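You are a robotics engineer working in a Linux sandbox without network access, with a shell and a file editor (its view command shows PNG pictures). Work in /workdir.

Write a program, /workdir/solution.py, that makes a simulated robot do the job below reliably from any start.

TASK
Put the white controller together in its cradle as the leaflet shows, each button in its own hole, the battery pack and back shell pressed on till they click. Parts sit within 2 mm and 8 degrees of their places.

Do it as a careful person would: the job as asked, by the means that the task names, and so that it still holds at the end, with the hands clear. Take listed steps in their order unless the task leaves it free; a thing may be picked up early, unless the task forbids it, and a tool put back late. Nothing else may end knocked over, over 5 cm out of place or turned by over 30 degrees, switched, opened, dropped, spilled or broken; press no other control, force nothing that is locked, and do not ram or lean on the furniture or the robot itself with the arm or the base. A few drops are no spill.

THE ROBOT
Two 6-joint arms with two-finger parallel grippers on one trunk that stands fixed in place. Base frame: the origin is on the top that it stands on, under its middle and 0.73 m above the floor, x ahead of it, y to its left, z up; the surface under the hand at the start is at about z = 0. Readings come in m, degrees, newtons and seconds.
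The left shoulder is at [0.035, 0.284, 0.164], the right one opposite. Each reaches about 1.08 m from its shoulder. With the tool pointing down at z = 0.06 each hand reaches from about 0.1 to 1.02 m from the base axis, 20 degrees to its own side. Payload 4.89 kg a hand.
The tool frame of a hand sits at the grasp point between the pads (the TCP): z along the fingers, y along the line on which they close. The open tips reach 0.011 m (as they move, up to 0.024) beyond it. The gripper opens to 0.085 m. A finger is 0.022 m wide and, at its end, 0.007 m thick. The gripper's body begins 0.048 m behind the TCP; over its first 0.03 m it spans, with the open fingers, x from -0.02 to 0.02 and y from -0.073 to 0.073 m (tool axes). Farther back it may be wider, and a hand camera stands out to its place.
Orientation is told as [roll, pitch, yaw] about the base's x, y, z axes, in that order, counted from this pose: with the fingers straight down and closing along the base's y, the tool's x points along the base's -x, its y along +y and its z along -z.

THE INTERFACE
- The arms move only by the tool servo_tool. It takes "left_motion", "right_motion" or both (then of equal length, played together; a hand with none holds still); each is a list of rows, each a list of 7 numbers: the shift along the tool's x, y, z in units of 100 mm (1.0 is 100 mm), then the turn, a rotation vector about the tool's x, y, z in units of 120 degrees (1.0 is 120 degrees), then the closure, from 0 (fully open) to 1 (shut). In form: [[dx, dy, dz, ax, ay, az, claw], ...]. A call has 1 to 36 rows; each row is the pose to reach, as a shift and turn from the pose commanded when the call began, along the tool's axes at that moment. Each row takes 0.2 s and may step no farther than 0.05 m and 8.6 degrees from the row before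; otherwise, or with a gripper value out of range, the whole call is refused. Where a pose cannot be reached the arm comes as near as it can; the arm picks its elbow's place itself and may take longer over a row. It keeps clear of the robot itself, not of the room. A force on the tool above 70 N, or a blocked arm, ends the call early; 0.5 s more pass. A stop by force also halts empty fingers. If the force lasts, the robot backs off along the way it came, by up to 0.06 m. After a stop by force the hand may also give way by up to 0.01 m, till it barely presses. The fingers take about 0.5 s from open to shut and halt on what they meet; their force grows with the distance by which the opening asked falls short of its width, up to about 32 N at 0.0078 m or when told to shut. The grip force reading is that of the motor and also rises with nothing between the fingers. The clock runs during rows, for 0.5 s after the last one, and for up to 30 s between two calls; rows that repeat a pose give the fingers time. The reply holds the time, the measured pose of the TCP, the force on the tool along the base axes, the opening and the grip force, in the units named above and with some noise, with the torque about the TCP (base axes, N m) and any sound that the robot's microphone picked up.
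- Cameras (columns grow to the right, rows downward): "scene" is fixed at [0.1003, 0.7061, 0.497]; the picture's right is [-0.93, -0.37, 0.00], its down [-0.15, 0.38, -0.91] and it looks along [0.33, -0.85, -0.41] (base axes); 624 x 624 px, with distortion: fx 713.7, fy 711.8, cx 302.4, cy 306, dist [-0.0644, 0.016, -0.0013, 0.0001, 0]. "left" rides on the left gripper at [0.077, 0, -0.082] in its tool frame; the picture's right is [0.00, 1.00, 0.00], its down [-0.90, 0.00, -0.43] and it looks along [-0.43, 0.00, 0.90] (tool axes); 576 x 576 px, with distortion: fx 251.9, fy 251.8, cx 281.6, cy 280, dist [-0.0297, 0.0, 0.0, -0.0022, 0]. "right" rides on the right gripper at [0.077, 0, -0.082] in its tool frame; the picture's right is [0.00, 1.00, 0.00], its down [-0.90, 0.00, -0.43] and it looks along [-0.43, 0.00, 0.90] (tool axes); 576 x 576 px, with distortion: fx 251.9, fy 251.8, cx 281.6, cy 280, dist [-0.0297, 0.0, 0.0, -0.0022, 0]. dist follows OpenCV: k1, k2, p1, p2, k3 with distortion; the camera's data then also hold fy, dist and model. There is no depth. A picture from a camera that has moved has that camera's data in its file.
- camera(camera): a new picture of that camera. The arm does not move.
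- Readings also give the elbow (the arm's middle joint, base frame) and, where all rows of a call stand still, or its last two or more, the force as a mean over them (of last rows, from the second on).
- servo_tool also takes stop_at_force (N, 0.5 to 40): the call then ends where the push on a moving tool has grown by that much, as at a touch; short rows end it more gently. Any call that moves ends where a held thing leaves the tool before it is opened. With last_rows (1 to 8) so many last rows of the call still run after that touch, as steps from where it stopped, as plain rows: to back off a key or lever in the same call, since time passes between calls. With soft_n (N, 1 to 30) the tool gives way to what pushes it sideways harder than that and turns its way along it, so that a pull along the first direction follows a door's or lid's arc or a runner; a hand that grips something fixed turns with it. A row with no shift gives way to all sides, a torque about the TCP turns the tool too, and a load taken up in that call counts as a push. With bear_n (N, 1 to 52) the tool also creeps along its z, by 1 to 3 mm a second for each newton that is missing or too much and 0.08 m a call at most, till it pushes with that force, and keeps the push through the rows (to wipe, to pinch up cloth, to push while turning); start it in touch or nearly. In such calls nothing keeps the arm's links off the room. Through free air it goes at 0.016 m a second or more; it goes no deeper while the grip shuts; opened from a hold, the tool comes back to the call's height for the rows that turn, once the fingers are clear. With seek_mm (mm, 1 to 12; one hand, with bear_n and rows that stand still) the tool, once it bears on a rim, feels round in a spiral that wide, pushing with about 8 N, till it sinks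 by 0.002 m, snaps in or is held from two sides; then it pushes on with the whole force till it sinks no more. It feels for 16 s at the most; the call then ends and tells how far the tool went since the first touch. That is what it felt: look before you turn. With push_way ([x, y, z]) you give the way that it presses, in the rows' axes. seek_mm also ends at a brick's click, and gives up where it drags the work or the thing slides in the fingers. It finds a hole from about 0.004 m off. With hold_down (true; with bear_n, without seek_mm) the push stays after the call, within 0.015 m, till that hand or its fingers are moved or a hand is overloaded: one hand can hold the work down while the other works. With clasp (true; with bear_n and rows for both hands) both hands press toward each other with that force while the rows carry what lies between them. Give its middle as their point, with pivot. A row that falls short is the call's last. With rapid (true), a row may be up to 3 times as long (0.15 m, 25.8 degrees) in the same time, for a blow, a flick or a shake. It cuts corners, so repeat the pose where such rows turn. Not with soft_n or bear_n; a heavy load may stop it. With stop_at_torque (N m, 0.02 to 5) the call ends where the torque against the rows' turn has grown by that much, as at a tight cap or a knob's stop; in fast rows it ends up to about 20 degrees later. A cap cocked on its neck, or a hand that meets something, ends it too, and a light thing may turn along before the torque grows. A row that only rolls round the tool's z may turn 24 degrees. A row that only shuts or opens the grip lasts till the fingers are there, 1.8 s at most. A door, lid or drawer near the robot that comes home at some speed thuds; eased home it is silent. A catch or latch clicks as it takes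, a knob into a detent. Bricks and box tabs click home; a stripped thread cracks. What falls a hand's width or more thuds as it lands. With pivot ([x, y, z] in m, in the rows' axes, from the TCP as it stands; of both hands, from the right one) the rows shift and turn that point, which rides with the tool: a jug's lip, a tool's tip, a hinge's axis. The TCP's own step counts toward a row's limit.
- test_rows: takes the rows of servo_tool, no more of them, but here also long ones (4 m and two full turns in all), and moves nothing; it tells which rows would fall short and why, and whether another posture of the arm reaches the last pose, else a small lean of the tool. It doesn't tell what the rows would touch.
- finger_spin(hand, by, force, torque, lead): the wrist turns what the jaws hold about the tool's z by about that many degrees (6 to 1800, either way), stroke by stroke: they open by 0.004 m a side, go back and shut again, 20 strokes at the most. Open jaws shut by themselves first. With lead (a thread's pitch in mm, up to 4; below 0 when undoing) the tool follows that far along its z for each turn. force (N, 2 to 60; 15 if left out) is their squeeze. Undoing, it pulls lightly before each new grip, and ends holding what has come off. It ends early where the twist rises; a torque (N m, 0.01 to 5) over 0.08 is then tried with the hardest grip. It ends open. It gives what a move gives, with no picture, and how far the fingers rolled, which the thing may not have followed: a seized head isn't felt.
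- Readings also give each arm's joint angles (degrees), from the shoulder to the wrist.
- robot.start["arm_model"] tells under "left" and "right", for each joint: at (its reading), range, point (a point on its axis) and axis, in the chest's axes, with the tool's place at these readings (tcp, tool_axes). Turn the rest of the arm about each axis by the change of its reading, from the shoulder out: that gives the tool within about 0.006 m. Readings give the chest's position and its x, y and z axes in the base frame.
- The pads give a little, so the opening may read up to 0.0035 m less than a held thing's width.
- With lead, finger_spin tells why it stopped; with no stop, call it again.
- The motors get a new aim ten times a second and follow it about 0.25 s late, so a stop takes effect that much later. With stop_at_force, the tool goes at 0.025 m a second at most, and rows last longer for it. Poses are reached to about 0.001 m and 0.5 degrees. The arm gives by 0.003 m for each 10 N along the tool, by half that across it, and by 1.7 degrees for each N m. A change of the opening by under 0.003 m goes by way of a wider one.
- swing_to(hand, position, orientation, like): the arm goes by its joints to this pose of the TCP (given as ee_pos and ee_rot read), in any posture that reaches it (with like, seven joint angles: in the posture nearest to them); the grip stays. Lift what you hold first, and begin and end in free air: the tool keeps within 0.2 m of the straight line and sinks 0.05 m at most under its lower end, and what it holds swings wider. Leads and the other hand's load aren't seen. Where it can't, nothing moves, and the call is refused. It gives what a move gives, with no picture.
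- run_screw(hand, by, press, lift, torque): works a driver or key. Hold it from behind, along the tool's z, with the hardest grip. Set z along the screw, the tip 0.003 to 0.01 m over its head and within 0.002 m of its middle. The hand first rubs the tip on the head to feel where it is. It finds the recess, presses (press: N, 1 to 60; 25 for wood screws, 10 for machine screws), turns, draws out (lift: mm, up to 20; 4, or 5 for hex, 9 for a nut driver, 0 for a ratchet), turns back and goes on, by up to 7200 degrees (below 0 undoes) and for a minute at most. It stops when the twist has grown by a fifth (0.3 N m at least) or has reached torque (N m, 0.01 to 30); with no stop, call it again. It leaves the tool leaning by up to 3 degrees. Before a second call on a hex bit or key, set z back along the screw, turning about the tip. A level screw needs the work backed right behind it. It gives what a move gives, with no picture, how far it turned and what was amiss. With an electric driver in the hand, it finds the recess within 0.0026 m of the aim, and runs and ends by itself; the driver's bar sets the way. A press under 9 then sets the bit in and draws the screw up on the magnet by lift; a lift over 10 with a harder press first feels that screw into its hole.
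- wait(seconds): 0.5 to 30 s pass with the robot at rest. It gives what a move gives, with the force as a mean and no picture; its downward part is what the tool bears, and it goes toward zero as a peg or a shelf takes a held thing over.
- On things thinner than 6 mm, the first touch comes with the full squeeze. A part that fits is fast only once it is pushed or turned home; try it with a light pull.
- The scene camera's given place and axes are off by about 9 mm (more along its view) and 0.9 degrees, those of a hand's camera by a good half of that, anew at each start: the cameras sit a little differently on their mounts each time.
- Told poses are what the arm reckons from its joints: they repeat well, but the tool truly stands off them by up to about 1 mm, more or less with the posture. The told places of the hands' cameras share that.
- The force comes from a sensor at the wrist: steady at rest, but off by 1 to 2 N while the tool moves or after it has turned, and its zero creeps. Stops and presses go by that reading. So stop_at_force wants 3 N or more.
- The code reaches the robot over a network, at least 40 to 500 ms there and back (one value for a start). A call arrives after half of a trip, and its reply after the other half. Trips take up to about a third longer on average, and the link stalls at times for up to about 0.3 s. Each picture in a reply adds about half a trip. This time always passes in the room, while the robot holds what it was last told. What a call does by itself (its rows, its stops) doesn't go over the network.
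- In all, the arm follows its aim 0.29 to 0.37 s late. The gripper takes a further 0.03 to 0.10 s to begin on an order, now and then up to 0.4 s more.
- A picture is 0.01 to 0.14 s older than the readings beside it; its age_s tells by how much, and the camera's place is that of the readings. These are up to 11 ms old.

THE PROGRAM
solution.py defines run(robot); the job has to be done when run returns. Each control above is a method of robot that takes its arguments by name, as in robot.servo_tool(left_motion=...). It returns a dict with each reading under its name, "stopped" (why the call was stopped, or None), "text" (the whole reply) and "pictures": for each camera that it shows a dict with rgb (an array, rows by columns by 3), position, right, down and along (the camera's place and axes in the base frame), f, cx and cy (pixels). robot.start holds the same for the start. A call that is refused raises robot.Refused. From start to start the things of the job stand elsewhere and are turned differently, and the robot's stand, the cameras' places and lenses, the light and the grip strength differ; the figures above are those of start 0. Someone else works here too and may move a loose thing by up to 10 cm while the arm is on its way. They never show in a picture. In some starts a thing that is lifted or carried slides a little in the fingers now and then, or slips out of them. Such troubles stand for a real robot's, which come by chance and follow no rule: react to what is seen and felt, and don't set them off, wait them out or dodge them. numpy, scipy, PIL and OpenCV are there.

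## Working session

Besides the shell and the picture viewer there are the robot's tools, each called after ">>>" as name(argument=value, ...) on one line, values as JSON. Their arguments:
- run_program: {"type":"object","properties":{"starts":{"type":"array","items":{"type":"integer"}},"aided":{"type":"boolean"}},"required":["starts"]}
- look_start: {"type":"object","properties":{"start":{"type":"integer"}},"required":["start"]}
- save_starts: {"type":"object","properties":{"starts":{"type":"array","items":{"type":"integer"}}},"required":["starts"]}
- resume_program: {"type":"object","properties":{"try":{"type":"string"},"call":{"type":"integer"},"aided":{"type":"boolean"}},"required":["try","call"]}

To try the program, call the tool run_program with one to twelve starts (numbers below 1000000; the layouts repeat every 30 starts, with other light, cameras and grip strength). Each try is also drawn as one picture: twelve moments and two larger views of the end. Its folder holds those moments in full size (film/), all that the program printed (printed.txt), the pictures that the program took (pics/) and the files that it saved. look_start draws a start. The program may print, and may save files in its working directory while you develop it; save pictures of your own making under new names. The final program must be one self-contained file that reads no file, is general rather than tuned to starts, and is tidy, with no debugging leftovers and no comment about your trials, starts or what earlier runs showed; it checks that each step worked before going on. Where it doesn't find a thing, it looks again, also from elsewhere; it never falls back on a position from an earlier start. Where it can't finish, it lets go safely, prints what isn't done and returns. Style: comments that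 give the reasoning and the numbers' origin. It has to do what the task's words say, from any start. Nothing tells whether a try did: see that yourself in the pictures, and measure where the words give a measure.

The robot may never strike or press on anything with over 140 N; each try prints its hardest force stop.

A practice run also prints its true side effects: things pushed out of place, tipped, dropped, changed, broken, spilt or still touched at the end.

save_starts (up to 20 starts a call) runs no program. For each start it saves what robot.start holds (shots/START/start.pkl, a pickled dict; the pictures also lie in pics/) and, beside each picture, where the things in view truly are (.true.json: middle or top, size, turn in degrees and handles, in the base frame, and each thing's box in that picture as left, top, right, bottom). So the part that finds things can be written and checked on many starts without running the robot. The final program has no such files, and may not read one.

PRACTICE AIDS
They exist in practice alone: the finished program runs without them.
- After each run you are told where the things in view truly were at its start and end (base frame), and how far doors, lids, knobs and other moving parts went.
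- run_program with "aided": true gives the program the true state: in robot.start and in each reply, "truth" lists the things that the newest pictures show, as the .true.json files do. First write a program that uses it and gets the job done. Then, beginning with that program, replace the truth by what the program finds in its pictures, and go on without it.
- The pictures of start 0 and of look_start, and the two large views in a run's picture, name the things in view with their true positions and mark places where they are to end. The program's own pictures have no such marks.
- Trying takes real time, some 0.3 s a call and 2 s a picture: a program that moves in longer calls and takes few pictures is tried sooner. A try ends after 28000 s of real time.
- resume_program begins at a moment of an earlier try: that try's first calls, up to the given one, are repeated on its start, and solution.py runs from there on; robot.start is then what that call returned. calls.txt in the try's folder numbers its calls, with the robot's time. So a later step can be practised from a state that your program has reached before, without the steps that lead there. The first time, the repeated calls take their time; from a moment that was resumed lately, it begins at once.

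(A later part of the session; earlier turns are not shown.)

```bash
cd /workdir && cat src/m7_bench.py src/m8_plan.py
```

```text
# --------------------------------------------------------------- what lies where

class Part:
    def __init__(self, kind):
        self.kind = kind
        self.pose = None  # None while it is in a hand or has to be looked for
        self.in_hand = None  # its pose in the tool frame
        self.seat = None  # the number of the seat that it was seen to sit in
        self.last_seen = None
        self.clicked = False
        self.moves = self.setbacks = 0
        self.tried = []  # (arm, tool pose) with which it was taken before

    @property
    def middle(self):
        return self.kind.middle(self.pose)

    @property
    def done(self):
        return self.seat is not None and (self.clicked or not self.kind.presses)

    @property
    def astray(self):
        """Whether it lies in the shell but in no seat."""
        return self.seat is None and self.pose is not None and SHELL_FLOOR.distance(np.r_[self.middle[:2], FLOOR - 1]) < 0

    def found(self, pose):
        """Notes a measured pose, and its seat if it is in one: the task's 2 mm and 8 degrees, less what pictures may err."""
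        if self.kind is RUMBLE_MOTOR:
            pose = pose @ twist(np.r_[0, 0, 0, np.degrees(np.arctan2(-pose[2, 1], pose[2, 2])), 0, 0], MOTOR.middle)
        misses = [self.kind.apart(pose, seat) for seat in self.kind.seats]
        self.pose, self.last_seen = pose, self.kind.middle(pose)
        self.seat = next((k for k, (distance, angle) in enumerate(misses) if distance < 1.6 and angle < 6), None)
        trace('JUDGE', self.kind.name, self.seat, min(misses))

    def lose(self, place):
        self.pose = self.in_hand = self.seat = None
        self.last_seen = place


class Bench:
    """Keeps track of the parts, by looking."""

    # Large and gaudy parts are told first; those that could be taken for one another compete.
    RIVALS = [[BACK_SHELL], [CIRCUIT_BOARD], [SHOULDER_KEY], BUTTONS, [BATTERY_PACK, RUMBLE_MOTOR, CROSS_PAD, THUMB_STICK]]
    # Where the left camera is aimed, to see the work board and what is round it, and then the rest of the bench.
    NEAR = [(130, 90), (130, 300), (-70, 300), (-100, 110)]
    FAR = [(-130, 30), (-170, 200), (-80, 420), (100, 440), (250, 330), (170, 180), (0, 170), (0, 20)]

    def __init__(self, rig):
        self.rig, self.space = rig, rig.space
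        self.parts = self.space.parts = [Part(kind) for step in STEPS for kind in step for _ in kind.seats]
        self.barren = []  # (kind, place) where a close look found no such part

    def missing(self, kind):
        return [part for part in self.parts if part.kind is kind and part.pose is None and part.in_hand is None]

    def snap(self, arm):
        view = View(arm, self.rig.robot.camera(camera=arm.side)["pictures"][arm.side])
        trace_view(view, self)
        if self.space.leaflet is not None:
            view.backdrop = backdrop(view, self.space.leaflet)
        return view

    def gauge(self, view, slack=1.0):
        """Places a view's camera by the shell's edges, which takes out the arm's own error; False if they don't fit."""
        held = [(arm.load.kind.solid, arm.pose @ arm.load.in_hand, 3.0) for arm in self.rig.arms if arm.load]
        share, _ = gauge(view, slack, held + [(solid, T, 1.0) for solid, T in self.space.bodies()])
        trace('gauged', view.arm.side, share, point_of(view.pose @ inv(inv(view.arm.frame) @ view.told @ view.arm.mount), (0, 0, 45)) - (0, 0, 45))
        if share < 0.6:
            view.reckon()
        return share >= 0.6

    def look(self, arms, targets, distance, slant, views=(), screens=()):
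        """A picture of some points, from another side than the given views."""
        arm = self.rig.aim(arms, targets, distance, slant, [view.eye for view in views], screens)
        if arm is None:
            raise Setback("no camera can be brought to look at ({:.0f}, {:.0f})".format(*np.ravel(targets)))
        return self.snap(arm)

    def take_bearings(self):
        """Finds the shell, calibrates both cameras on it, and finds the leaflet and the parts."""
        rig = self.rig
        for arm in rig.arms:
            rig.slide(arm, shift(z=max(0, 340 - arm.pose[2, 3])) @ arm.pose, 40)  # above the 265 mm leaflet
        for aside, lean in ((210, 10), (150, 20), (280, 20), (210, 0)):
            for arm in rig.arms:
                rig.travel(arm, arm.mirror @ shift(300, -aside, 340) @ arm.mirror @ turn("y", lean) @ TOOL_DOWN)
                rig.slide(arm, shift(z=-70) @ arm.pose, 40)
            first = [self.snap(arm) for arm in rig.arms]
            share, frame = max(map(spot_shell, first), key=lambda found: found[0])
            if share > 0.62:  # 0.8 of the edges fit on the shell, 0.4 on anything else
                break
        else:
            raise Setback("the front shell is not to be seen")
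        for view in first:
            view.arm.frame = frame
            view.reckon()
            view.arm.white = white_of([view])
        self.space.furnish(find_leaflet(first) @ shift(-12))  # nearer, by what the uncalibrated cameras may err
        for arm in rig.arms:
            views, sightings = [], []
            for slant in (10, 58, 58, 58, 35, 45, 20):
                views.append(self.look([arm], (-10, 0, 40), 145, slant, views))
                share, information = gauge(views[-1], 24.0)
                if share > 0.7:
                    sightings.append((views[-1], information))
                    calibrate(arm, sightings)
                    trace('calib', arm.side, share, arm.frame[:3, 3])
                    if len(sightings) >= 4:
                        break
            else:
                raise Setback(f"the {arm.side} camera could not be calibrated on the shell")
            arm.white = white_of([view for view, _ in sightings])
        views = self.sweep(self.NEAR) + [view.renewed() for view in first]
        self.space.furnish(find_leaflet(views))
        for view in views:
            view.backdrop = backdrop(view, self.space.leaflet)
        self.identify(views)

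    def sweep(self, places, slant=12):
        return [self.look([arm], (x, -y * arm.mirror[1, 1], 10), 250, slant)
                for arm in self.rig.arms[::-1] for x, y in places]

    def identify(self, views):
        """Gives the missing parts their poses, as far as these views show them."""
        chart = Chart(views, self.space.fixed)
        feet = [point_of(inv(arm.frame) @ arm.mirror, share * arm.shoulder) for arm in self.rig.arms for share in (0, 1)]
        for kinds in self.RIVALS:
            relief, found = self.space.relief(), []
            for kind in filter(self.missing, kinds):
                free = relief.under(chart.points) == self.space.fixed.under(chart.points)
                free &= chart.points[..., 0] > feet[0][0]  # behind the robot's feet the table ends
                for place, radius in [*zip(feet, (75, 82) * 2), *((place, 15) for each, place in self.barren if each is kind)]:
                    free &= norm((chart.points - place)[..., :2], axis=-1) > radius
                for _, place in islice(chart.spots(kind, free), 2 * len(self.missing(kind)) + 2):
                    matcher = Matcher(kind, chart.best_views(place), self.space.screens())
                    fit = matcher.lying(place, 8 + kind.solid.radius / 5, relief)[0]
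                    found.append((fit.score * matcher.agreement(fit.pose) ** 0.5, kind, fit.pose))
            for merit, kind, pose in sorted(found, key=lambda each: -each[0]):
                taken = any(solid.distance(point_of(inv(T), kind.middle(pose))) < 2 for solid, T in self.space.bodies())
                if merit > 0.3 and not taken and self.missing(kind):
                    self.missing(kind)[0].pose = pose
                    trace_part('identified %.2f' % merit, kind, pose, self)

    def search(self, part):
        """Looks for a missing part: round where it was last seen, then all over the bench, then from other sides."""
        def around(offsets):
            return [self.look(self.rig.arms, (*(part.last_seen[:2] + offset), 15), 230, 15) for offset in offsets]

        rounds = [lambda: self.sweep(self.NEAR), lambda: self.sweep(self.FAR), lambda: self.sweep(self.NEAR + self.FAR, 40)]
        if part.last_seen is not None:
            rounds = [lambda: around([(0, 0)]), lambda: around([(70, 0), (-50, 70), (-50, -70)]), *rounds]
        for views in rounds:
            self.identify(views())
            if part.pose is not None:
                return
        self.barren.clear()
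        raise Setback(f"the {part.kind.name} is nowhere to be seen")

    def measure(self, part):
        """Finds a part's pose exactly, with close pictures until one way of lying clearly fits best."""
        if part.pose is None:
            self.search(part)
        kind, views, screens, relief = part.kind, [], self.space.screens(part), self.space.relief(part)
        targets = placed(part.pose, kind.solid.middle + 0.3 * np.ptp(kind.solid.corners, axis=0) * spread(*[(1, 2)] * 3))
        # The cross pad's arms show only from low down, under its disc.
        for slant in (62, 62, 62, 30) if kind is CROSS_PAD else (45, 45, 20, 55):
            views.append(self.look(self.rig.arms, targets, 75 + kind.solid.radius, slant, views, screens))
            if norm(part.middle[:2]) < 110:
                self.gauge(views[-1])
            if len(views) > 1:
                best, *others = Matcher(kind, views, screens).lying(part.middle, 8 + kind.solid.radius / 8, relief)
                rival = max([fit.score for fit in others if kind.apart(fit.pose, best.pose)[1] > 12], default=0)
                agreement = Matcher(kind, views[-1:], screens).agreement(best.pose)
                trace_part('measured %d score %.2f rival %.2f agree %.2f' % (len(views), best.score, rival, agreement), kind, best.pose, self)
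                if agreement < 0.1 or best.score > max(0.55, rival + 0.04):
                    break
        if agreement < 0.3 or best.score < 0.45:
            self.barren.append((kind, part.middle))
            part.lose(part.middle)
            raise Setback(f"the {kind.name} is not where it was seen")
        part.found(best.pose)

    def measure_held(self, arm):
        """Measures the part in a hand with that hand's camera and the other's; False if it cannot be made out."""
        part, kind = arm.load, arm.load.kind
        low = placed(arm.pose @ part.in_hand, kind.solid.middle * (1, 1, 0.5) + spread((3, 2), (3, 2), 0))
        self.rig.aim([arm.other], low, 130 + kind.solid.radius / 2, 58, [point_of(arm.pose, arm.mount[:3, 3])],
                     [(arm.hand.in_sight, arm.pose, 1.5)], beside=True)
        guess, views = arm.pose @ part.in_hand, [self.snap(arm), self.snap(arm.other)]
        if norm(guess[:2, 3]) < 90 and not any([self.gauge(view) or self.gauge(view, 4.0) for view in views]):
            return False
        matcher = Matcher(kind, views)
        # Between the pads a part can only slide along them and swivel.
        axes = np.kron(np.eye(2), arm.pose[:3, :3])
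        stiffness = axes @ np.diag(np.array([5.0, 1.0, 5.0, 0.5, 10.0, 10.0 if kind is CROSS_PAD else 0.5]) ** -2) @ axes.T
        slid = matcher.shuffle(guess, spread((6, 9), 0, (6, 9), 0, (24, 9), 0) @ axes.T)
        fits = best_first(matcher.refine(T, (4, 3, 2.5, 2, 2), stiffness) for T in (guess, slid))
        if kind is CROSS_PAD:
            fits[0].score += 0.02
            fits = best_first(fits + matcher.twins(fits[0].pose, stiffness))
        trace('held', kind.name, [round(f.score, 2) for f in fits], 'doubt %.2f' % fits[0].doubt, 'moved', difference(fits[0].pose @ shift(*kind.solid.middle), guess @ shift(*kind.solid.middle)) @ axes, 'gap %.1f' % arm.gap)
        trace_part('held', kind, fits[0].pose, self)
        if fits[0].score > 0.42:
            part.in_hand = inv(arm.pose) @ fits[0].pose
        return fits[0].score > 0.42

    def check(self, part, views):
        """Notes whether a part that should be in a seat is there in these views."""
        kind = part.kind
        matcher = Matcher(kind, views, self.space.screens(part))
        fit = matcher.refine(part.pose, (5, 4, 3, 2.5, 2), springs(3.0, 3.0, 0.1 if kind is CROSS_PAD else 3.0))
        trace_part('check score %.2f doubt %.2f agree %.2f' % (fit.score, fit.doubt, matcher.agreement(fit.pose)), kind, fit.pose, self)
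        part.seat = None
        if fit.score > 0.45 and matcher.agreement(fit.pose) > 0.3:
            part.found(fit.pose)

    def review(self):
        """Looks whether the loose work board has slid, and whether what is seated and in sight still is."""
        middle, arms = (-10, 0, 40), self.rig.arms
        first = self.look(arms, middle, 150, 30)
        camera = first.pose
        if self.gauge(first, 24.0):
            slid = flattened(camera @ inv(first.pose), RIM)
        else:
            wide = self.look(arms, middle, 280, 5)
            share, frame = spot_shell(wide)
            slid = flattened(inv(wide.arm.frame) @ frame, RIM) if share > 0.62 else np.eye(4)
        if norm(difference(slid, np.eye(4))) > 1.2:
            trace('BOARD SLID', difference(slid, np.eye(4)))
            for arm in arms:
                arm.frame = arm.frame @ slid
            self.space.furnish(inv(slid) @ self.space.leaflet)
            first = self.look(arms, middle, 150, 30)
            self.gauge(first)
        views = [first, self.look(arms, middle, 150, 30, [first])]
        self.gauge(views[1])
        for part in self.parts:
            if part.seat is not None:
                points = placed(part.pose, part.kind.skin)
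                if all(view.shows(points, self.space.screens(part)).mean() > 0.15 for view in views):
                    self.check(part, views)


# ------------------------------------------------------------------------ planning

@dataclass
class Stance:
    """Where a hand stands to take or to let go a part, and how wide its fingers may open there."""

    cost: float
    arm: Arm = None
    tool: np.ndarray = None
    opening: float = 0.0
    width: float = 0.0


@dataclass
class Site:
    """Poses of a part that are all as good, what stands round them, and how the hand may meet it there."""

    poses: np.ndarray
    relief: Relief
    lean: float = 56.0
    drop: float = 0.0  # how far above them it may be let go
    seat: int = None
    tried: tuple = ()  # (arm, tool pose) that are better not used again


class Planner:
    """Chooses grips, and places to put parts."""

    # From roomy to tight: the gap beside an open finger, the margin round it, and what that costs.
    FITS = ((6.0, 2.0, 0.0), (3.5, 1.0, 0.8), (2.0, 0.5, 2.5))
    LEEWAY = 1.5  # a part sits in the fingers about this near to where it was planned

    def __init__(self, rig):
        self.arms, self.space = rig.arms, rig.space

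    def stances(self, arm, grip, site, limit=np.inf, leeway=0.0):
        """The best stance at a site for each of a grip's tool poses; it may be higher by the leeway."""
        best = [Stance(np.inf)] * len(grip.tools)
        first = site.poses @ grip.tools[0]
        lean = arccos(-first[:, 2, 2])
        costs = (lean / 18) ** 1.5 + 8 * abs(first[:, 2, 1])
        for each, tool in site.tried:
            costs += (each is arm) * (0.7 + 2.0 * (angle_between(first, tool) < 25))
        ks = np.flatnonzero((lean < site.lean + 4 * leeway) & (costs < limit))
        ks = ks[self.space.usable(arm, first[ks])]
        costs[ks] += 0.3 * arm.effort(first[ks])
        if leeway:  # it was just measured in the hand; turning away would call for measuring again
            costs += 0.5 * (angle_between(first, arm.pose) > 10)
        for k in ks[np.argsort(costs[ks])]:
            tools = site.poses[k] @ grip.tools
            for gap, margin, price in self.FITS:
                js = np.flatnonzero([stance.cost > costs[k] + price for stance in best])
                shut, wide = gripper(round(grip.width)), gripper(round(grip.width + 2 * gap))
                raised = np.zeros(len(tools))
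                for points, aside, under in ((wide.fingers.corners, margin, 0.7), (wide.finger_points, margin, 0.7),
                                             (shut.finger_points, margin, 0.7), (wide.body_points, 6.0, 3.0)):
                    raised[js] = np.maximum(raised[js], under - site.relief.room(tools[js], points, aside))
                    js = js[raised[js] <= site.drop + leeway]
                for j in js:
                    cost = costs[k] + price + 0.8 * raised[j]
                    if cost < best[j].cost:
                        best[j] = Stance(cost, arm, shift(z=raised[j]) @ tools[j], grip.width + 2 * gap, grip.width)
        return best

    @staticmethod
    def free_places(part, relief):
        """On each half of the work board, a new place to stand a part with room for the hand round it."""
        radius, height = part.kind.solid.radius, relief.height[::8, ::8]
        xy = np.stack(np.indices(height.shape), -1) * 8 * Relief.CELL + Relief.LOW
        inside = np.minimum(xy - BOARD.corners[0, :2], BOARD.corners[-1, :2] - xy).min(-1)
        room = cv2.distanceTransform((height < BOARD_TOP + 0.1).astype(np.uint8), cv2.DIST_L2, 5) * 8 * Relief.CELL
        for side in (1, -1):
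            merit = np.minimum(room - radius, 35) - 0.1 * norm(xy - (0, 190 * side), axis=-1)
            merit[(inside < min(radius + 15, 70)) | (room < radius) | (xy[..., 1] * side < 100)] = -np.inf
            merit -= 30 * (norm(xy - part.last_seen[:2], axis=-1) < 40)
            if merit.max() > -np.inf:
                yield xy.reshape(-1, 2)[merit.argmax()]

    def sites(self, part, pose, relief, due):
        """Yields where to take a part, as lists of sites: to a seat, else upright onto the board, else any way."""
        kind = part.kind
        if due:
            filled = [other.seat for other in self.space.parts if other.kind is kind and other is not part]
            yield [Site(T @ kind.alike, relief, 26.0, kind.drop, k) for k, T in enumerate(kind.seats) if k not in filled]
        places = list(self.free_places(part, relief))
        as_it_is = np.array([turn("z", yaw) @ shift(*-pose[:3, 3]) @ pose for yaw in range(0, 360, 30)])
        rests = [kind.all_round(tilt, side, 30) for tilt, side in [(0, 0), *kind.rests] if tilt <= 90]
        for k, turned in enumerate([*rests, as_it_is]):
            turned = ((turned @ shift(*-kind.solid.middle))[:, None] @ kind.alike).reshape(-1, 4, 4)
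            height = BOARD_TOP - placed(turned[0], kind.solid.corners)[:, 2].min()
            yield [Site(shift(*place, height) @ turned, relief, drop=2.0 if k else 0.5) for place in places]

    def plan(self, part, due, without=()):
        """How to take a part so that it can be put where it is best wanted; None if there is no room for the fingers."""
        relief = self.space.relief(part, *without)
        points = placed(part.pose, part.kind.skin)
        over = relief.under(points, -1.0)
        if ((over > points[:, 2].max() + 3) & (over > self.space.fixed.under(points, 1.0))).sum() > 3:
            return None  # another part lies over it
        here = Site(part.pose @ part.kind.alike, relief, tried=part.tried)
        for sites in self.sites(part, part.pose, relief, due):
            least, choice = np.inf, None
            for arm, grip in product(sorted(self.arms, key=lambda arm: arm.foreign(part.middle)),
                                     sorted(part.kind.grips, key=lambda grip: grip.tools[0, 2, 2])):
                limit = least - arm.foreign(part.middle) - grip.costs[0]
                takes = self.stances(arm, grip, here, limit)
                limit -= min(take.cost for take in takes) if np.isfinite(limit) else 0
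                for site in sites if any(take.arm for take in takes) else ():
                    for take, put, cost in zip(takes, self.stances(arm, grip, site, limit), grip.costs):
                        if take.cost + put.cost + cost + arm.foreign(part.middle) < least:
                            least, choice = take.cost + put.cost + cost + arm.foreign(part.middle), take
                            trace_plan(take, put, cost, site)
            if choice:
                return choice
        return None

    def neighbours(self, part):
        """The loose parts that may be in the way of the fingers, the nearest first."""
        gaps = {other: other.kind.solid.distance(placed(inv(other.pose) @ part.pose, part.kind.skin)).min()
                for other in self.space.parts if other is not part and other.pose is not None and other.seat is None}
        return sorted((other for other in gaps if gaps[other] < 25), key=gaps.get)

    def best_put(self, arm, sites):
        grip = Grip(arm.gap, inv(arm.load.in_hand)[None], [0.0])
        return min(((self.stances(arm, grip, site, leeway=self.LEEWAY)[0], site) for site in sites),
                   key=lambda pair: pair[0].cost, default=(Stance(np.inf), None))
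```

```bash
cd /workdir && cat src/m9_job.py src/x_trace.py; cat dev/lg.sh dev/ed.py dev/skip.py dev/vw.py dev/st.py
```

```text
# ------------------------------------------------------------------------ the job

class Job:
    SETBACKS, MOVES = 10, 14  # a part is given up after so many of either

    def __init__(self, robot):
        self.rig = Rig(robot)
        self.space = self.rig.space
        self.bench = Bench(self.rig)
        self.planner = Planner(self.rig)
        self.in_doubt = False  # whether the shell has to be looked over before the next part is taken

    def take(self, part, stance):
        rig, arm, kind = self.rig, stance.arm, part.kind
        trace_plan()
        part.moves += 1
        part.tried.append((arm, stance.tool))
        if not rig.travel(arm, rig.above(arm, stance.tool, stance.opening), stance.opening, [stance.tool]):
            raise Setback(f"there is no free way to the {kind.name}")
        # It may have been moved meanwhile.
        matcher = Matcher(kind, [self.bench.snap(arm)], self.space.screens(part))
        fit = matcher.refine(part.pose, (5, 4, 3, 2), np.diag([0.1, 0.1, 1e4, 1e4, 1e4, 1e4]))
        moved = fit.pose[:2, 3] - part.pose[:2, 3]
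        trace('recheck', 'score %.2f agree %.2f' % (fit.score, matcher.agreement(fit.pose)), moved)
        if matcher.agreement(fit.pose) < 0.1 or fit.score < 0.35 or norm(moved) > 2.5:
            raise Setback(f"the {kind.name} no longer lies as it did")
        short = rig.lower(arm, shift(*moved) @ stance.tool)
        if short > 2.5:
            raise Setback(f"the fingers met something {short:.0f} mm before the {kind.name}")
        rig.fingers(arm, 0)
        trace('shut', arm.gap, stance.width, arm.force)
        if abs((gap := arm.gap) - stance.width) > 2.5:
            rig.fingers(arm, stance.opening)
            raise Setback(f"the fingers shut to {gap:.0f} mm, not on the {kind.name}'s {stance.width:.0f}")
        part.in_hand, part.pose, part.seat, arm.load = inv(arm.pose) @ fit.pose, None, None, part
        rig.rise(arm)

    def deliver(self, arm, due):
        """Puts the held part in its seat if the grip allows it and it is seen well, or else on the work board."""
        rig, part = self.rig, arm.load
        for sites in self.planner.sites(part, arm.pose @ part.in_hand, self.space.relief(), due):
            stance, site = self.planner.best_put(arm, sites)
            for _ in range(3):
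                if not stance.arm or not rig.travel(arm, rig.above(arm, stance.tool), then=[stance.tool]):
                    trace('no put', site and site.seat, stance.cost)
                    break
                if not self.bench.measure_held(arm) and site.seat is not None:
                    break
                stance, _ = self.planner.best_put(arm, [site])
                if stance.arm and angle_between(stance.tool, arm.pose) < 12:
                    return self.put(stance, site)
        raise Setback(f"there is no way to put the {part.kind.name} down")

    def put(self, stance, site):
        rig, arm, part = self.rig, stance.arm, stance.arm.load
        pose = site.poses[angle_between(site.poses, stance.tool @ part.in_hand).argmin()]
        clicks = rig.clicks
        rig.slide(arm, rig.above(arm, stance.tool))
        if site.seat is None:
            rig.lower(arm, stance.tool)
        else:
            self.insert(arm, stance.tool, pose)
        part.in_hand, part.pose, arm.load = None, pose, None
        rig.fingers(arm, stance.opening)
        rig.rise(arm)
        if site.seat is not None:
            rig.slide(arm, shift(z=15) @ arm.pose, opening=OPEN)
            views = [self.bench.snap(each) for each in (arm, arm.other)]
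            for view in views:
                self.bench.gauge(view)
            self.bench.check(part, views)
            part.clicked = rig.clicks > clicks
            if part.kind.presses and part.kind.apart(part.pose, pose)[0] < 4:
                self.press(arm, part)

    def insert(self, arm, goal, seat):
        """Lowers the held part into its guides. After a setback it is aimed a little aside, each time another way."""
        rig, part, kind = self.rig, arm.load, arm.load.kind
        aside = point_of(turn("z", 137 * part.setbacks), (0.7 * (part.setbacks > 1), 0, kind.entry + 2))
        over = shift(*aside) @ seat @ inv(part.in_hand)
        rig.lower(arm, over, 0.0)
        rig.trim(arm, over)
        for _ in range(3):  # at a stop the hand gives way along the lead-in, so it goes on from there
            start = arm.pose[2, 3] - goal[2, 3]
            short = rig.lower(arm, shift(z=-start) @ arm.pose, kind.entry + 1, 9.0)
            if short < 1.2 or short > start - 0.3:
                break
        height = (arm.pose @ part.in_hand)[2, 3] - seat[2, 3]
        if short > 1.2 and height > kind.drop:
            raise Setback(f"the {kind.name} stopped {height:.1f} mm above its seat")

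    def press(self, arm, part):
        """Presses on a part with the shut fingers, harder and harder, till it has clicked."""
        rig, seat = self.rig, part.kind.seats[0]
        clicks = rig.clicks
        for spot in part.kind.presses:
            tool = levelled(-arm.pose[:3, 2]) @ arm.pose
            tool[:3, 3] = point_of(seat, spot) + (0, 0, tip_reach(0))
            if not rig.travel(arm, rig.above(arm, tool, 0), 0, [tool]):
                continue
            rig.lower(arm, tool, 4.0, 4.0)
            for force in (8, 14, 22, 32) if part.kind is BACK_SHELL else (8, 14):
                rig.run(arm, [arm.pose] * 5, bear_n=force)
                trace('press', spot, force, arm.force, arm.pose[2, 3] - tool[2, 3], rig.clicks - clicks)
            rig.rise(arm)
        part.clicked |= rig.clicks > clicks
        rig.slide(arm, shift(z=15) @ arm.pose, opening=OPEN)
        views = [self.bench.snap(each) for each in (arm, arm.other)]
        for view in views:
            self.bench.gauge(view)
        self.bench.check(part, views)

    def due(self):
        """The parts that are left of the first step that is not finished."""
        left = [[part for part in self.bench.parts if part.kind in step and not part.done] for step in STEPS]
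        return next(filter(None, left), [])

    def advance(self, part):
        """One move towards having a part in its seat: its own, or that of a part that is in the way."""
        self.bench.measure(part)
        if part.done:
            return
        for chosen in [part, *self.planner.neighbours(part)]:
            if chosen is not part:
                self.bench.measure(chosen)
            if stance := self.planner.plan(chosen, chosen in self.due()):
                self.take(chosen, stance)
                return self.deliver(stance.arm, chosen in self.due())
        raise Setback(f"there is no room to take the {part.kind.name}")

    def regain(self):
        """Brings both hands into free air and notes what has left them; gives the arm that holds a part, if any."""
        for arm in self.rig.arms:
            if arm.load is not None and arm.gap < 3:
                arm.load.lose(arm.pose[:3, 3])
                arm.load = None
            self.rig.rise(arm)
        return next((arm for arm in self.rig.arms if arm.load), None)

    def assemble(self):
        self.bench.take_bearings()
        while due := self.due():
            # What lies askew in the shell comes first. A part that gives trouble waits for the others of its step.
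            part = min([part for part in self.bench.parts if part.astray] + due, key=lambda part: part.setbacks // 2)
            try:
                if holder := self.regain():
                    part = holder.load
                    self.deliver(holder, part in due and part.setbacks % 4 != 3)
                elif self.in_doubt:
                    self.in_doubt = False
                    trace('=== review')
                    self.bench.review()
                else:
                    trace('=== advance', part.kind.name)
                    self.advance(part)
                self.in_doubt |= all(part.done for part in due)
                if part.moves > self.MOVES:
                    raise Setback(f"the {part.kind.name} does not stay in its seat")
            except Setback as setback:
                trace('!!! SETBACK', setback)
                self.in_doubt = True
                part.setbacks += 1
                if part.setbacks > self.SETBACKS:
                    raise

    def withdraw(self):
        """Sets down what is still held, and takes both hands clear."""
        rig = self.rig
        for arm in rig.arms:
            if arm.load is not None:
                arm.load = None
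                rig.lower(arm, shift(z=tip_reach(arm.gap) - arm.pose[2, 3]) @ arm.pose, force=3.0)
                rig.fingers(arm, arm.gap + 6)
            rig.rise(arm)
            rig.slide(arm, shift(z=20) @ arm.pose)
        for arm in rig.arms:
            rig.go(arm, arm.rests()[0], OPEN)


def run(robot):
    job = Job(robot)
    for stage in (job.assemble, job.withdraw):
        try:
            stage()
        except Setback as setback:
            print(f"Stopped: {setback}.")
    left = [part.kind.name for part in job.bench.parts if not part.done]
    print("Not in place: " + ", ".join(left) if left else "The controller is put together.")


import pickle, time, traceback
np.set_printoptions(suppress=True, linewidth=200, precision=2)
_T = dict(t=0, truth=None, n=0, t0=time.time())
def trace(*a):
    with open('log.txt', 'a') as f: print('%4.0f/%4.0f' % (_T['t'], time.time() - _T['t0']), *[('%.2f' % x if isinstance(x, float) else np.array(x) if isinstance(x, (list, tuple)) else x) for x in a], file=f)
def trace_reply(arm, r):
    _T['t'] = r.get('time_s', 0)
    if r['stopped']: trace('  stopped', arm.side, r['stopped'][:90], arm.force)
    for l in r['text'].split('\n'):
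        if any(w in l for w in ('heard', 'leant', 'hardest', 'left the', 'out of reach')): trace('  HEARD', l)
def trace_view(v, bench):
    p = dict(_T['pic']); p['rgb'] = cv2.imencode('.png', p['rgb'])[1]; a = v.arm
    with open('views.pkl', 'ab') as f:
        pickle.dump(dict(n=_T['n'], side=a.side, pic=p, told=a.told, gap=a.gap, other=a.other.told, ogap=a.other.gap, truth=_T['truth'], leaflet=bench.space.leaflet,
                         cal={b.side: (b.frame, b.mount, b.white) for b in (a, a.other)}, parts=[(q.pose, q.in_hand, q.seat) for q in bench.parts],
                         loads={b.side: b.load and bench.parts.index(b.load) for b in (a, a.other)}), f)
    trace('  pic', _T['n'], a.side); _T['n'] += 1
def trace_part(text, kind, pose, bench):
    m = kind.middle(pose); F = inv(bench.rig.arms[0].frame); more = ''
    ts = [t for t in _T['truth'] or [] if t['name'] == kind.name]
    if ts:
        t = min(ts, key=lambda t: norm(point_of(F, np.array(t['centre']) * 1000) - m))
        more = 'TRUE err %s tilt %s yaw %s' % ((m - point_of(F, np.array(t['centre']) * 1000)).round(1), t.get('tilt', 0), t['yaw'])
    trace(text, kind.name, m.round(1), 'tilt %.0f yaw %.0f' % (arccos(pose[2, 2]), np.degrees(np.arctan2(-pose[1, 1], -pose[0, 1]))), more)
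def trace_plan(*a):
    if a: _T['plan'] = a; return
    take, put, cost, site = _T['plan']
    trace('plan', take.arm.side, 'w %.0f' % take.width, 'costs %.1f %.1f %.1f' % (take.cost, put.cost, cost), 'open %.0f %.0f' % (take.opening, put.opening), 'lean %.0f %.0f' % (arccos(-take.tool[2, 2]), arccos(-put.tool[2, 2])), 'seat', site.seat)
class _Spy:
    def __init__(s, r): s._r = r
    def __getattr__(s, k): return getattr(s._r, k)
    def camera(s, camera):
        r = s._r.camera(camera=camera); _T['truth'] = r.get('truth'); _T['pic'] = r['pictures'][camera]; return r
    def test_rows(s, **k):
        r = s._r.test_rows(**k)
        if 'fall short' in r['text']: trace('  test_rows:', list(k), r['text'][:300].replace('\n', ' '))
        return r
_SKIP = {}
_run = run
def run(robot):
    pickle.dump({k: v for k, v in robot.start.items() if k != 'pictures'}, open('start.pkl', 'wb'))
    try:
        skip = _SKIP.get(tuple(round(v, 4) for v in robot.start['left_ee_pos'][:2]))
        if skip:
            job = Job(_Spy(robot)); todo = [k for st in STEPS[skip[0]:skip[1]] for k in st]
            STEPS[:] = STEPS[skip[0]:skip[1]]; Job.SETBACKS = 4
            try: job.assemble()
            finally: job.withdraw()
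        else: _run(_Spy(robot))
    except Exception: trace(traceback.format_exc()); print(traceback.format_exc()[-300:])
    trace('END')
#!/bin/bash
# lg.sh run [from-time] [to-time]
grep -E '^ *[0-9]+/ *[0-9]+ |Error|File|Setback' /workdir/runs/$1/log.txt | grep -vE '  pic|calib|identified' | awk -F/ -v a=${2:-0} -v b=${3:-99999} '($1+0>=a && $1+0<=b) || $0 !~ /^ *[0-9]+\//' | cut -c1-${W:-170} | sed 's/stopped in row \([0-9]*\) ([a-z]* hand): the force on the tool changed by as much as was asked; the c\?/force r\1/; s/  */ /g'
def ed(f,*pairs):
    p='/workdir/src/'+f; s=open(p).read()
    for a,b in zip(pairs[::2],pairs[1::2]):
        assert s.count(a)==1,(f,s.count(a),a)
        s=s.replace(a,b)
    open(p,'w').write(s)
def between(f,a,b,new):
    p='/workdir/src/'+f; s=open(p).read(); assert s.count(a)==1,(f,a); i=s.index(a); j=len(s) if b is None else s.index(b,i)
    open(p,'w').write(s[:i]+new+s[j:])
import sys,pickle,re
# skip.py 9:1:3 15:3:6 -> solution.py does only those steps at those starts
d={}
for a in sys.argv[1:]:
    s,i,j=map(int,a.split(':')); p=pickle.load(open(f'/workdir/shots/{s}/start.pkl','rb'))['left_ee_pos']; d[tuple(round(v,4) for v in p[:2])]=(i,j)
t=open('/workdir/solution.py').read().replace('_SKIP = {}','_SKIP = %r'%d); open('/workdir/solution.py','w').write(t); print(d)
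import pickle, sys, numpy as np, cv2
def records(run):
    out=[]
    with open(f'/workdir/runs/{run}/views.pkl','rb') as f:
        while True:
            try: out.append(pickle.load(f))
            except EOFError: return out
if __name__=='__main__':
    last={}
    for r in records(sys.argv[1]):
        for t in r['truth'] or []:
            if t['name'] in sys.argv[2:]:
                v=(tuple(t['centre']),t['yaw'],t.get('tilt'))
                if last.get(t['name'])!=v: print(r['n'],t['name'],v); last[t['name']]=v
# rebuild the program's state from a run's views.pkl
import os; os.environ['OMP_NUM_THREADS']='1'
import pickle, sys, time, cv2, numpy as np
from vw import records
from sol import *
import sol
np.set_printoptions(suppress=True,linewidth=200,precision=2)
class Fake:
    class Refused(Exception): pass
    def __init__(s,start): s.start=start; s.calls=[]; s.t=0
    def servo_tool(s,**k):
        r=dict(s.start); r['stopped']=None
        for a in s.arms:
            rows=k.get(a.side+'_motion'); T=a.told; gap=a.gap
            if rows:
                P=[T@twist(np.array(x[:6])*(100,100,100,120,120,120)) for x in rows]; s.calls.append((a,[inv(a.frame)@p for p in [T]+P])); T=P[-1]; s.t+=.2*len(rows)+.8
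                if a.load is None: gap=85*(1-rows[-1][6])
            r[a.side+'_ee_pos']=T[:3,3]/1000; r[a.side+'_ee_rot']=Rotation.from_matrix((T@TOOL_DOWN)[:3,:3]).as_euler('xyz',degrees=True); r[a.side+'_finger_gap']=gap/1000
        return r
    def test_rows(s,**k): return dict(text='')
def picture(r):
    p=dict(r['pic']); p['rgb']=cv2.imdecode(p['rgb'],1); return p
def state(run,r,job=None):
    if job is None:
        f=Fake(pickle.load(open(f'/workdir/runs/{run}/start.pkl','rb'))); job=Job(f); f.arms=job.rig.arms
    for a in job.rig.arms:
        a.frame,a.mount,a.white=r['cal'][a.side]; a.told,a.gap=(r['told'],r['gap']) if a.side==r['side'] else (r['other'],r['ogap'])
        k=r['loads'][a.side]; a.load=None if k is None else job.bench.parts[k]
    for p,(pose,ih,seat) in zip(job.bench.parts,r['parts']): p.pose,p.in_hand,p.seat=pose,ih,seat
    if r['leaflet'] is not None and (job.space.leaflet is None or not np.allclose(job.space.leaflet,r['leaflet'])): job.space.furnish(r['leaflet'])
    return job
def view_of(job,r):
    state(None,r,job); a=job.rig.arms[r['side']=='right']; v=View(a,picture(r)); v.r=r
    if job.space.leaflet is not None: v.backdrop=backdrop(v,job.space.leaflet)
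    return v
def truth(r,name):
    F=inv(r['cal']['left'][0]); return [(point_of(F,np.array(t['centre'])*1000),t.get('tilt'),t['yaw']) for t in r['truth'] if t['name']==name]
```

```bash
cd /workdir && ls runs | tail -12; du -sh runs; df -h /workdir | tail -1; W=150 dev/lg.sh 014_start14 | grep -n "no camera" | head -2; W=150 dev/lg.sh 014_start14 | awk '/no camera/{c++} c<2' | tail -32
```

```text
011_start19
011_start9
012_start14
013_start0
014_start0
014_start1
014_start14
014_start15
014_start19
014_start7
014_start8
014_start9
3.9G	runs
/dev/vda        252G  5.4G   76G   7% /
150: 497/ 875 !!! SETBACK no camera can be brought to look at (56, 162)
152: 497/ 889 !!! SETBACK no camera can be brought to look at (-10, 0)
 438/ 765 gauged left 0.95 [-0.11 0.34 -0.07]
 438/ 765 gauged right 0.95 [0.11 0.46 0.02]
 438/ 765 held rumble motor [0.92 0.9 ] doubt 0.12 moved [ 0.17 -0.97 0.29 -0.23 18.89 0.02] gap 27.3
 438/ 765 held rumble motor [-48.2 55.9 64.2] tilt 19 yaw -90 TRUE err [-0.3 -0.3 0.2] tilt 1 yaw -91.0
 438/ 765 no put 0 inf
 443/ 775 held rumble motor [0.73 0.73] doubt 0.15 moved [ -0.67 0.16 0.18 0.08 -27.76 0.19] gap 27.3
 443/ 775 held rumble motor [ 58. 260.3 65.1] tilt 28 yaw -60 TRUE err [ 0.6 -0.8 0.2] tilt 19 yaw -61.0
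 453/ 790 held rumble motor [0.83 0.81] doubt 0.12 moved [ 0.15 -0.12 0.16 -0.05 19.66 0.25] gap 27.3
 453/ 790 held rumble motor [ 58.1 260.1 63.8] tilt 20 yaw -61 TRUE err [-0.3 -1. -0.1] tilt 8 yaw -61.0
 456/ 797 held rumble motor [0.76 0.74] doubt 0.13 moved [ 0.53 -0.02 -0.6 0.1 1.39 0.1 ] gap 27.3
 456/ 797 held rumble motor [ 57.8 260.5 65.4] tilt 2 yaw -60 TRUE err [-0.6 -0.6 0.5] tilt 11 yaw -60.0
 461/ 803 lower [-0.38 0.03 0.52 -0. -0.06 -0.03] [ 0.3 -1. 0.3]
 464/ 807 === advance rumble motor
 470/ 816 measured 2 score 0.58 rival 0.20 agree 0.88 rumble motor [ 56.2 263. 23.3] tilt 0 yaw -59 TRUE err [-0.1 -0. 0.4] tilt 34 yaw -60.0
 470/ 816 JUDGE rumble motor None [232.07 30.6 ]
 470/ 817 plan left w 27 costs 1.9 4.1 1.6 open 39 39 lean 0 0 seat 0
 475/ 824 recheck score 0.64 agree 0.38 [0.02 0.43]
 478/ 826 lower [ 0.18 0.11 0.11 -0. 0.01 -0.08] [-0.7 0.3 -0.7]
 479/ 828 shut 26.70 27.00 [-0.5 0.4 -0.4]
 488/ 845 gauged left 0.94 [-0.21 0.08 0.27]
 488/ 845 gauged right 0.98 [-0.31 0.35 -0.03]
 488/ 845 held rumble motor [0.77 0.76] doubt 0.15 moved [-0.25 -0.01 0.27 0.12 -0.83 0.01] gap 26.7
 488/ 845 held rumble motor [-46.8 56.3 64. ] tilt 1 yaw -90 TRUE err [0.1 0.1 0. ] tilt 33 yaw -90.0
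 491/ 850 lower [ 0.2 0.4 0.08 -0.27 0.17 0.18] [ 0.2 -0.2 -0.1]
 493/ 852 lower [ 0.2 -0. 0.07 0. 0. 0. ] [-0.2 0.2 -0.6]
 497/ 859 gauged left 0.95 [-0. 0.05 0.28]
 497/ 859 gauged right 0.97 [-0.32 0.35 0. ]
 497/ 859 check score 0.88 doubt 0.14 agree 0.43 rumble motor [-46.8 57.1 41.6] tilt 1 yaw -90 TRUE err [ 0.1 -0.2 0.7] tilt 39 yaw -90.0
 497/ 859 JUDGE rumble motor 0 [1.08 0.1 ]
 497/ 859 === advance rumble motor
 497/ 875 !!! SETBACK no camera can be brought to look at (56, 162)
 497/ 875 === review
```

```bash
cd /workdir && W=150 dev/lg.sh 014_start7 | grep -vE "gauged|JUDGE" | head -90
```

```text
 67/ 210 === advance teal button
 105/ 245 measured 2 score 0.78 rival 0.32 agree 1.00 teal button [-44.2 283.5 23.1] tilt 0 yaw -109 TRUE err [-0.7 0. 0.3] tilt 0 yaw -151.0
 105/ 247 plan left w 12 costs 0.4 0.8 0.6 open 24 24 lean 0 0 seat 0
 110/ 254 recheck score 0.78 agree 1.00 [-0.06 0.33]
 113/ 257 lower [-0.45 -0.17 0.49 -0.31 -0.27 0.03] [-0.2 -0.1 0.3]
 114/ 260 shut 12.40 12.40 [-0.2 0.6 0.2]
 122/ 278 held teal button [0.76 0.76] doubt 0.48 moved [-0.33 0.23 0.87 -0.03 2.06 -0. ] gap 12.4
 122/ 278 held teal button [10.7 58.7 62.9] tilt 2 yaw -135 TRUE err [-0.5 1. -1. ] tilt 1 yaw -178.0
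 126/ 283 lower [ 0.18 0.15 -0.21 0.04 0.13 -0.01] [-0.3 -0.3 0.2]
 129/ 289 lower [-0.1 -0.1 -0.01 -0.1 -0. -0. ] [-0.2 0.4 -0.3]
 134/ 298 check score 0.82 doubt 0.42 agree 1.00 teal button [11.2 59. 35.9] tilt 1 yaw -135 TRUE err [-0. 1.3 0.1] tilt 1 yaw -178.0
 134/ 298 === advance pink button
 144/ 313 measured 2 score 0.47 rival 0.36 agree 1.00 pink button [-27.1 208.5 22.8] tilt 0 yaw -95 TRUE err [-0.9 -0.1 0. ] tilt 0 yaw 46.0
 148/ 319 measured 3 score 0.61 rival 0.28 agree 1.00 pink button [-27. 208.4 22.7] tilt 0 yaw -92 TRUE err [-0.7 -0.2 -0.1] tilt 0 yaw 46.0
 148/ 320 plan left w 12 costs 0.3 3.5 0.6 open 24 16 lean 0 0 seat 0
 152/ 327 recheck score 0.92 agree 1.00 [-0.54 0.55]
 156/ 330 lower [ 0.23 -0.66 0.48 -0.15 -0.24 -0.2 ] [0.2 0.3 0.4]
 157/ 332 shut 12.40 12.40 [0. 0.5 2.1]
 168/ 353 held pink button [0.83 0.82] doubt 0.18 moved [ 1.02 0.24 -0.3 0.05 -3.48 0. ] gap 12.4
 168/ 353 held pink button [-0.8 47.6 64.3] tilt 3 yaw -60 TRUE err [-0.1 0.9 0.5] tilt 2 yaw 78.0
 172/ 357 lower [ 0.27 -0.72 0.34 -0.16 -0.19 -0.03] [-0.4 -0.2 0.4]
 176/ 364 lower [ 0.3 -0.1 0.66 0. 0. 0. ] [-0.2 -0.3 0.1]
 180/ 373 check score 0.94 doubt 0.19 agree 1.00 pink button [-1.5 46.1 36. ] tilt 2 yaw -61 TRUE err [ 1.2 -0.5 0.2] tilt 0 yaw 79.0
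 180/ 373 === advance orange button
 193/ 391 measured 2 score 0.57 rival 0.43 agree 1.00 orange button [-153.9 130.4 9.6] tilt 0 yaw -112 TRUE err [-0.9 0.3 0.8] tilt 0 yaw -175.0
 193/ 392 plan left w 12 costs 0.3 1.5 0.6 open 24 19 lean 0 0 seat 0
 198/ 399 recheck score 0.79 agree 1.00 [0.36 0.37]
 201/ 402 lower [ 0.15 0.45 -0.2 -0.17 -0.15 -0.19] [ 0. -0.5 0.6]
 203/ 405 shut 12.40 12.40 [-0.3 -0.3 0.9]
 214/ 426 held orange button [0.86 0.85] doubt 0.16 moved [-1.32 -0.02 0.67 0.03 -2.4 0. ] gap 12.4
 214/ 426 held orange button [25.7 45.9 64.8] tilt 3 yaw 136 TRUE err [ 0.3 -0.8 -0.1] tilt 1 yaw 72.0
 218/ 432 lower [-0.26 0.29 0.14 -0.09 0.24 -0.01] [-0.2 0. 0.7]
 222/ 437 lower [ 0.6 -0.3 0.54 0. 0. 0. ] [-0.8 0.5 2.4]
 226/ 447 check score 0.88 doubt 0.22 agree 0.79 orange button [23.9 45.9 35.9] tilt 2 yaw 135 TRUE err [ 0.6 -0.8 0.1] tilt 1 yaw 71.0
 226/ 447 === advance purple button
 234/ 459 measured 2 score 0.80 rival 0.38 agree 0.83 purple button [-126.6 124.6 9.2] tilt 0 yaw -100 TRUE err [-0.7 0.4 0.4] tilt 0 yaw 176.0
 234/ 461 plan left w 12 costs 0.3 3.1 4.2 open 24 24 lean 0 0 seat 0
 238/ 468 recheck score 0.83 agree 0.84 [0.1 0.74]
 242/ 471 lower [ 0.05 -0.36 -0.73 0.02 0.14 -0.2 ] [ 0.4 -0.2 -0.2]
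 243/ 472 shut 0.00 12.40 [0.6 0.1 9. ]
 245/ 475 !!! SETBACK the fingers shut to 0 mm, not on the purple button's 12
 247/ 477 === review
 249/ 480 BOARD SLID [-0.57 1.21 0. 0. 0. 0.59]
 258/ 492 check score 0.82 doubt 0.22 agree 0.91 teal button [11.1 59.1 35.8] tilt 0 yaw -135 TRUE err [-0.3 0.7 -0. ] tilt 1 yaw -178.0
 258/ 492 check score 0.85 doubt 0.21 agree 1.00 pink button [-1.7 45.8 36. ] tilt 1 yaw -61 TRUE err [-0. 0.4 0.2] tilt 0 yaw 79.0
 258/ 492 check score 0.86 doubt 0.21 agree 0.45 orange button [24.1 45.7 35.9] tilt 2 yaw 135 TRUE err [-0.2 0.4 0.1] tilt 1 yaw 71.0
 258/ 492 === advance purple button
 267/ 505 measured 2 score 0.76 rival 0.48 agree 0.86 purple button [-135. 116.9 6.4] tilt 81 yaw 129 TRUE err [-0.8 0.6 0.6] tilt 81 yaw 138.0
 267/ 507 plan left w 12 costs 4.0 4.6 1.1 open 24 24 lean 36 45 seat None
 272/ 514 recheck score 0.83 agree 0.93 [0.44 0.09]
 277/ 518 lower [ 0.72 -0.38 -0.4 -0. 0. -0. ] [ 0.2 -0.1 0.4]
 278/ 519 shut 11.90 12.40 [ 0.2 -0.3 0.6]
 280/ 522 no put 0 inf
 286/ 536 held purple button [0.86 0.86] doubt 0.20 moved [ 0.27 0.05 0.1 -0.07 -0.64 -0.07] gap 11.9
 286/ 536 held purple button [ -6.5 -188.5 66.2] tilt 1 yaw 135 TRUE err [-0.3 1. -0.6] tilt 1 yaw 180.0
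 292/ 543 lower [ 0.16 -0.42 0.08 0.2 0.14 -0.03] [-0.2 0.3 0.1]
 295/ 547 === advance purple button
 304/ 560 measured 2 score 0.66 rival 0.27 agree 0.94 purple button [ -6.2 -188.8 22.8] tilt 0 yaw -67 TRUE err [-1. 0.7 0. ] tilt 0 yaw 180.0
 304/ 561 plan right w 12 costs 0.3 3.0 4.2 open 24 24 lean 0 0 seat 0
 308/ 565 recheck score 0.83 agree 0.93 [ 0.26 -0.41]
 311/ 568 lower [-0.05 -0.48 -0.23 -0.3 -0.2 -0.18] [-0.3 0.3 -0.5]
 312/ 570 shut 0.00 12.40 [0.2 0.5 6.8]
 314/ 574 !!! SETBACK the fingers shut to 0 mm, not on the purple button's 12
 316/ 575 === review
 323/ 587 check score 0.67 doubt 0.22 agree 0.89 teal button [11. 58.8 36. ] tilt 2 yaw -135 TRUE err [-0.4 0.4 0.2] tilt 1 yaw -178.0
 323/ 587 check score 0.85 doubt 0.19 agree 1.00 pink button [-1.7 45.9 36. ] tilt 1 yaw -60 TRUE err [-0.1 0.5 0.2] tilt 1 yaw 79.0
 323/ 587 check score 0.82 doubt 0.20 agree 0.41 orange button [24.1 45.7 36.1] tilt 3 yaw 134 TRUE err [-0.2 0.4 0.3] tilt 1 yaw 71.0
 323/ 587 === advance purple button
 332/ 600 measured 2 score 0.84 rival 0.49 agree 1.00 purple button [ -3.1 -180.6 20.7] tilt 90 yaw -23 TRUE err [-1.9 0. 0.9] tilt 90 yaw 159.0
 332/ 603 plan right w 12 costs 5.9 4.2 1.1 open 24 24 lean 45 45 seat None
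 342/ 614 recheck score 0.84 agree 1.00 [0.36 0.31]
 345/ 617 lower [ 0.05 0.8 0.31 0.21 -0.01 0.09] [ 0. -0.1 0.3]
 347/ 619 shut 11.90 12.40 [0. 0.1 0.3]
 349/ 623 no put 0 inf
 358/ 640 held purple button [0.88 0.88] doubt 0.22 moved [-0.32 0.07 0. 0.04 3.42 -0.05] gap 11.9
 358/ 640 held purple button [ 16.7 247. 63.5] tilt 4 yaw -60 TRUE err [ 0. -0.4 0.7] tilt 1 yaw 142.0
 365/ 655 held purple button [0.78 0.78] doubt 0.83 moved [ 0.03 -0.38 0.04 0.02 -1.18 -0.03] gap 11.9
 365/ 655 held purple button [ 18.4 248.9 67.1] tilt 1 yaw -90 TRUE err [-0.3 -0.4 0.3] tilt 4 yaw 112.0
 371/ 661 lower [ 0.33 -0.18 0.29 0.33 -0.16 0.26] [0.2 0.9 0.3]
 374/ 665 === advance purple button
 385/ 680 measured 2 score 0.79 rival 0.39 agree 0.95 purple button [ 18.2 248. 23. ] tilt 0 yaw -107 TRUE err [-0.5 -0.3 0.2] tilt 0 yaw 112.0
 385/ 681 plan left w 12 costs 1.7 3.1 4.2 open 24 24 lean 0 0 seat 0
 389/ 686 recheck score 0.89 agree 0.91 [-0.03 0.57]
 392/ 689 lower [ 0.07 0.33 -0.06 -0.1 0.03 -0.06] [ 0.3 -0.4 0.6]
 393/ 691 shut 0.00 12.40 [-0.7 -1.4 7.2]
 395/ 694 !!! SETBACK the fingers shut to 0 mm, not on the purple button's 12
 396/ 696 === review
 406/ 708 check score 0.84 doubt 0.24 agree 1.00 pink button [-1.9 46.1 35.9] tilt 1 yaw -60 TRUE err [-0.2 0.7 0. ] tilt 1 yaw 79.0
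 406/ 708 check score 0.95 doubt 0.27 agree 0.52 orange button [24.5 45.9 35.9] tilt 3 yaw 134 TRUE err [0.2 0.7 0.1] tilt 2 yaw 71.0
 406/ 708 === advance purple button
```

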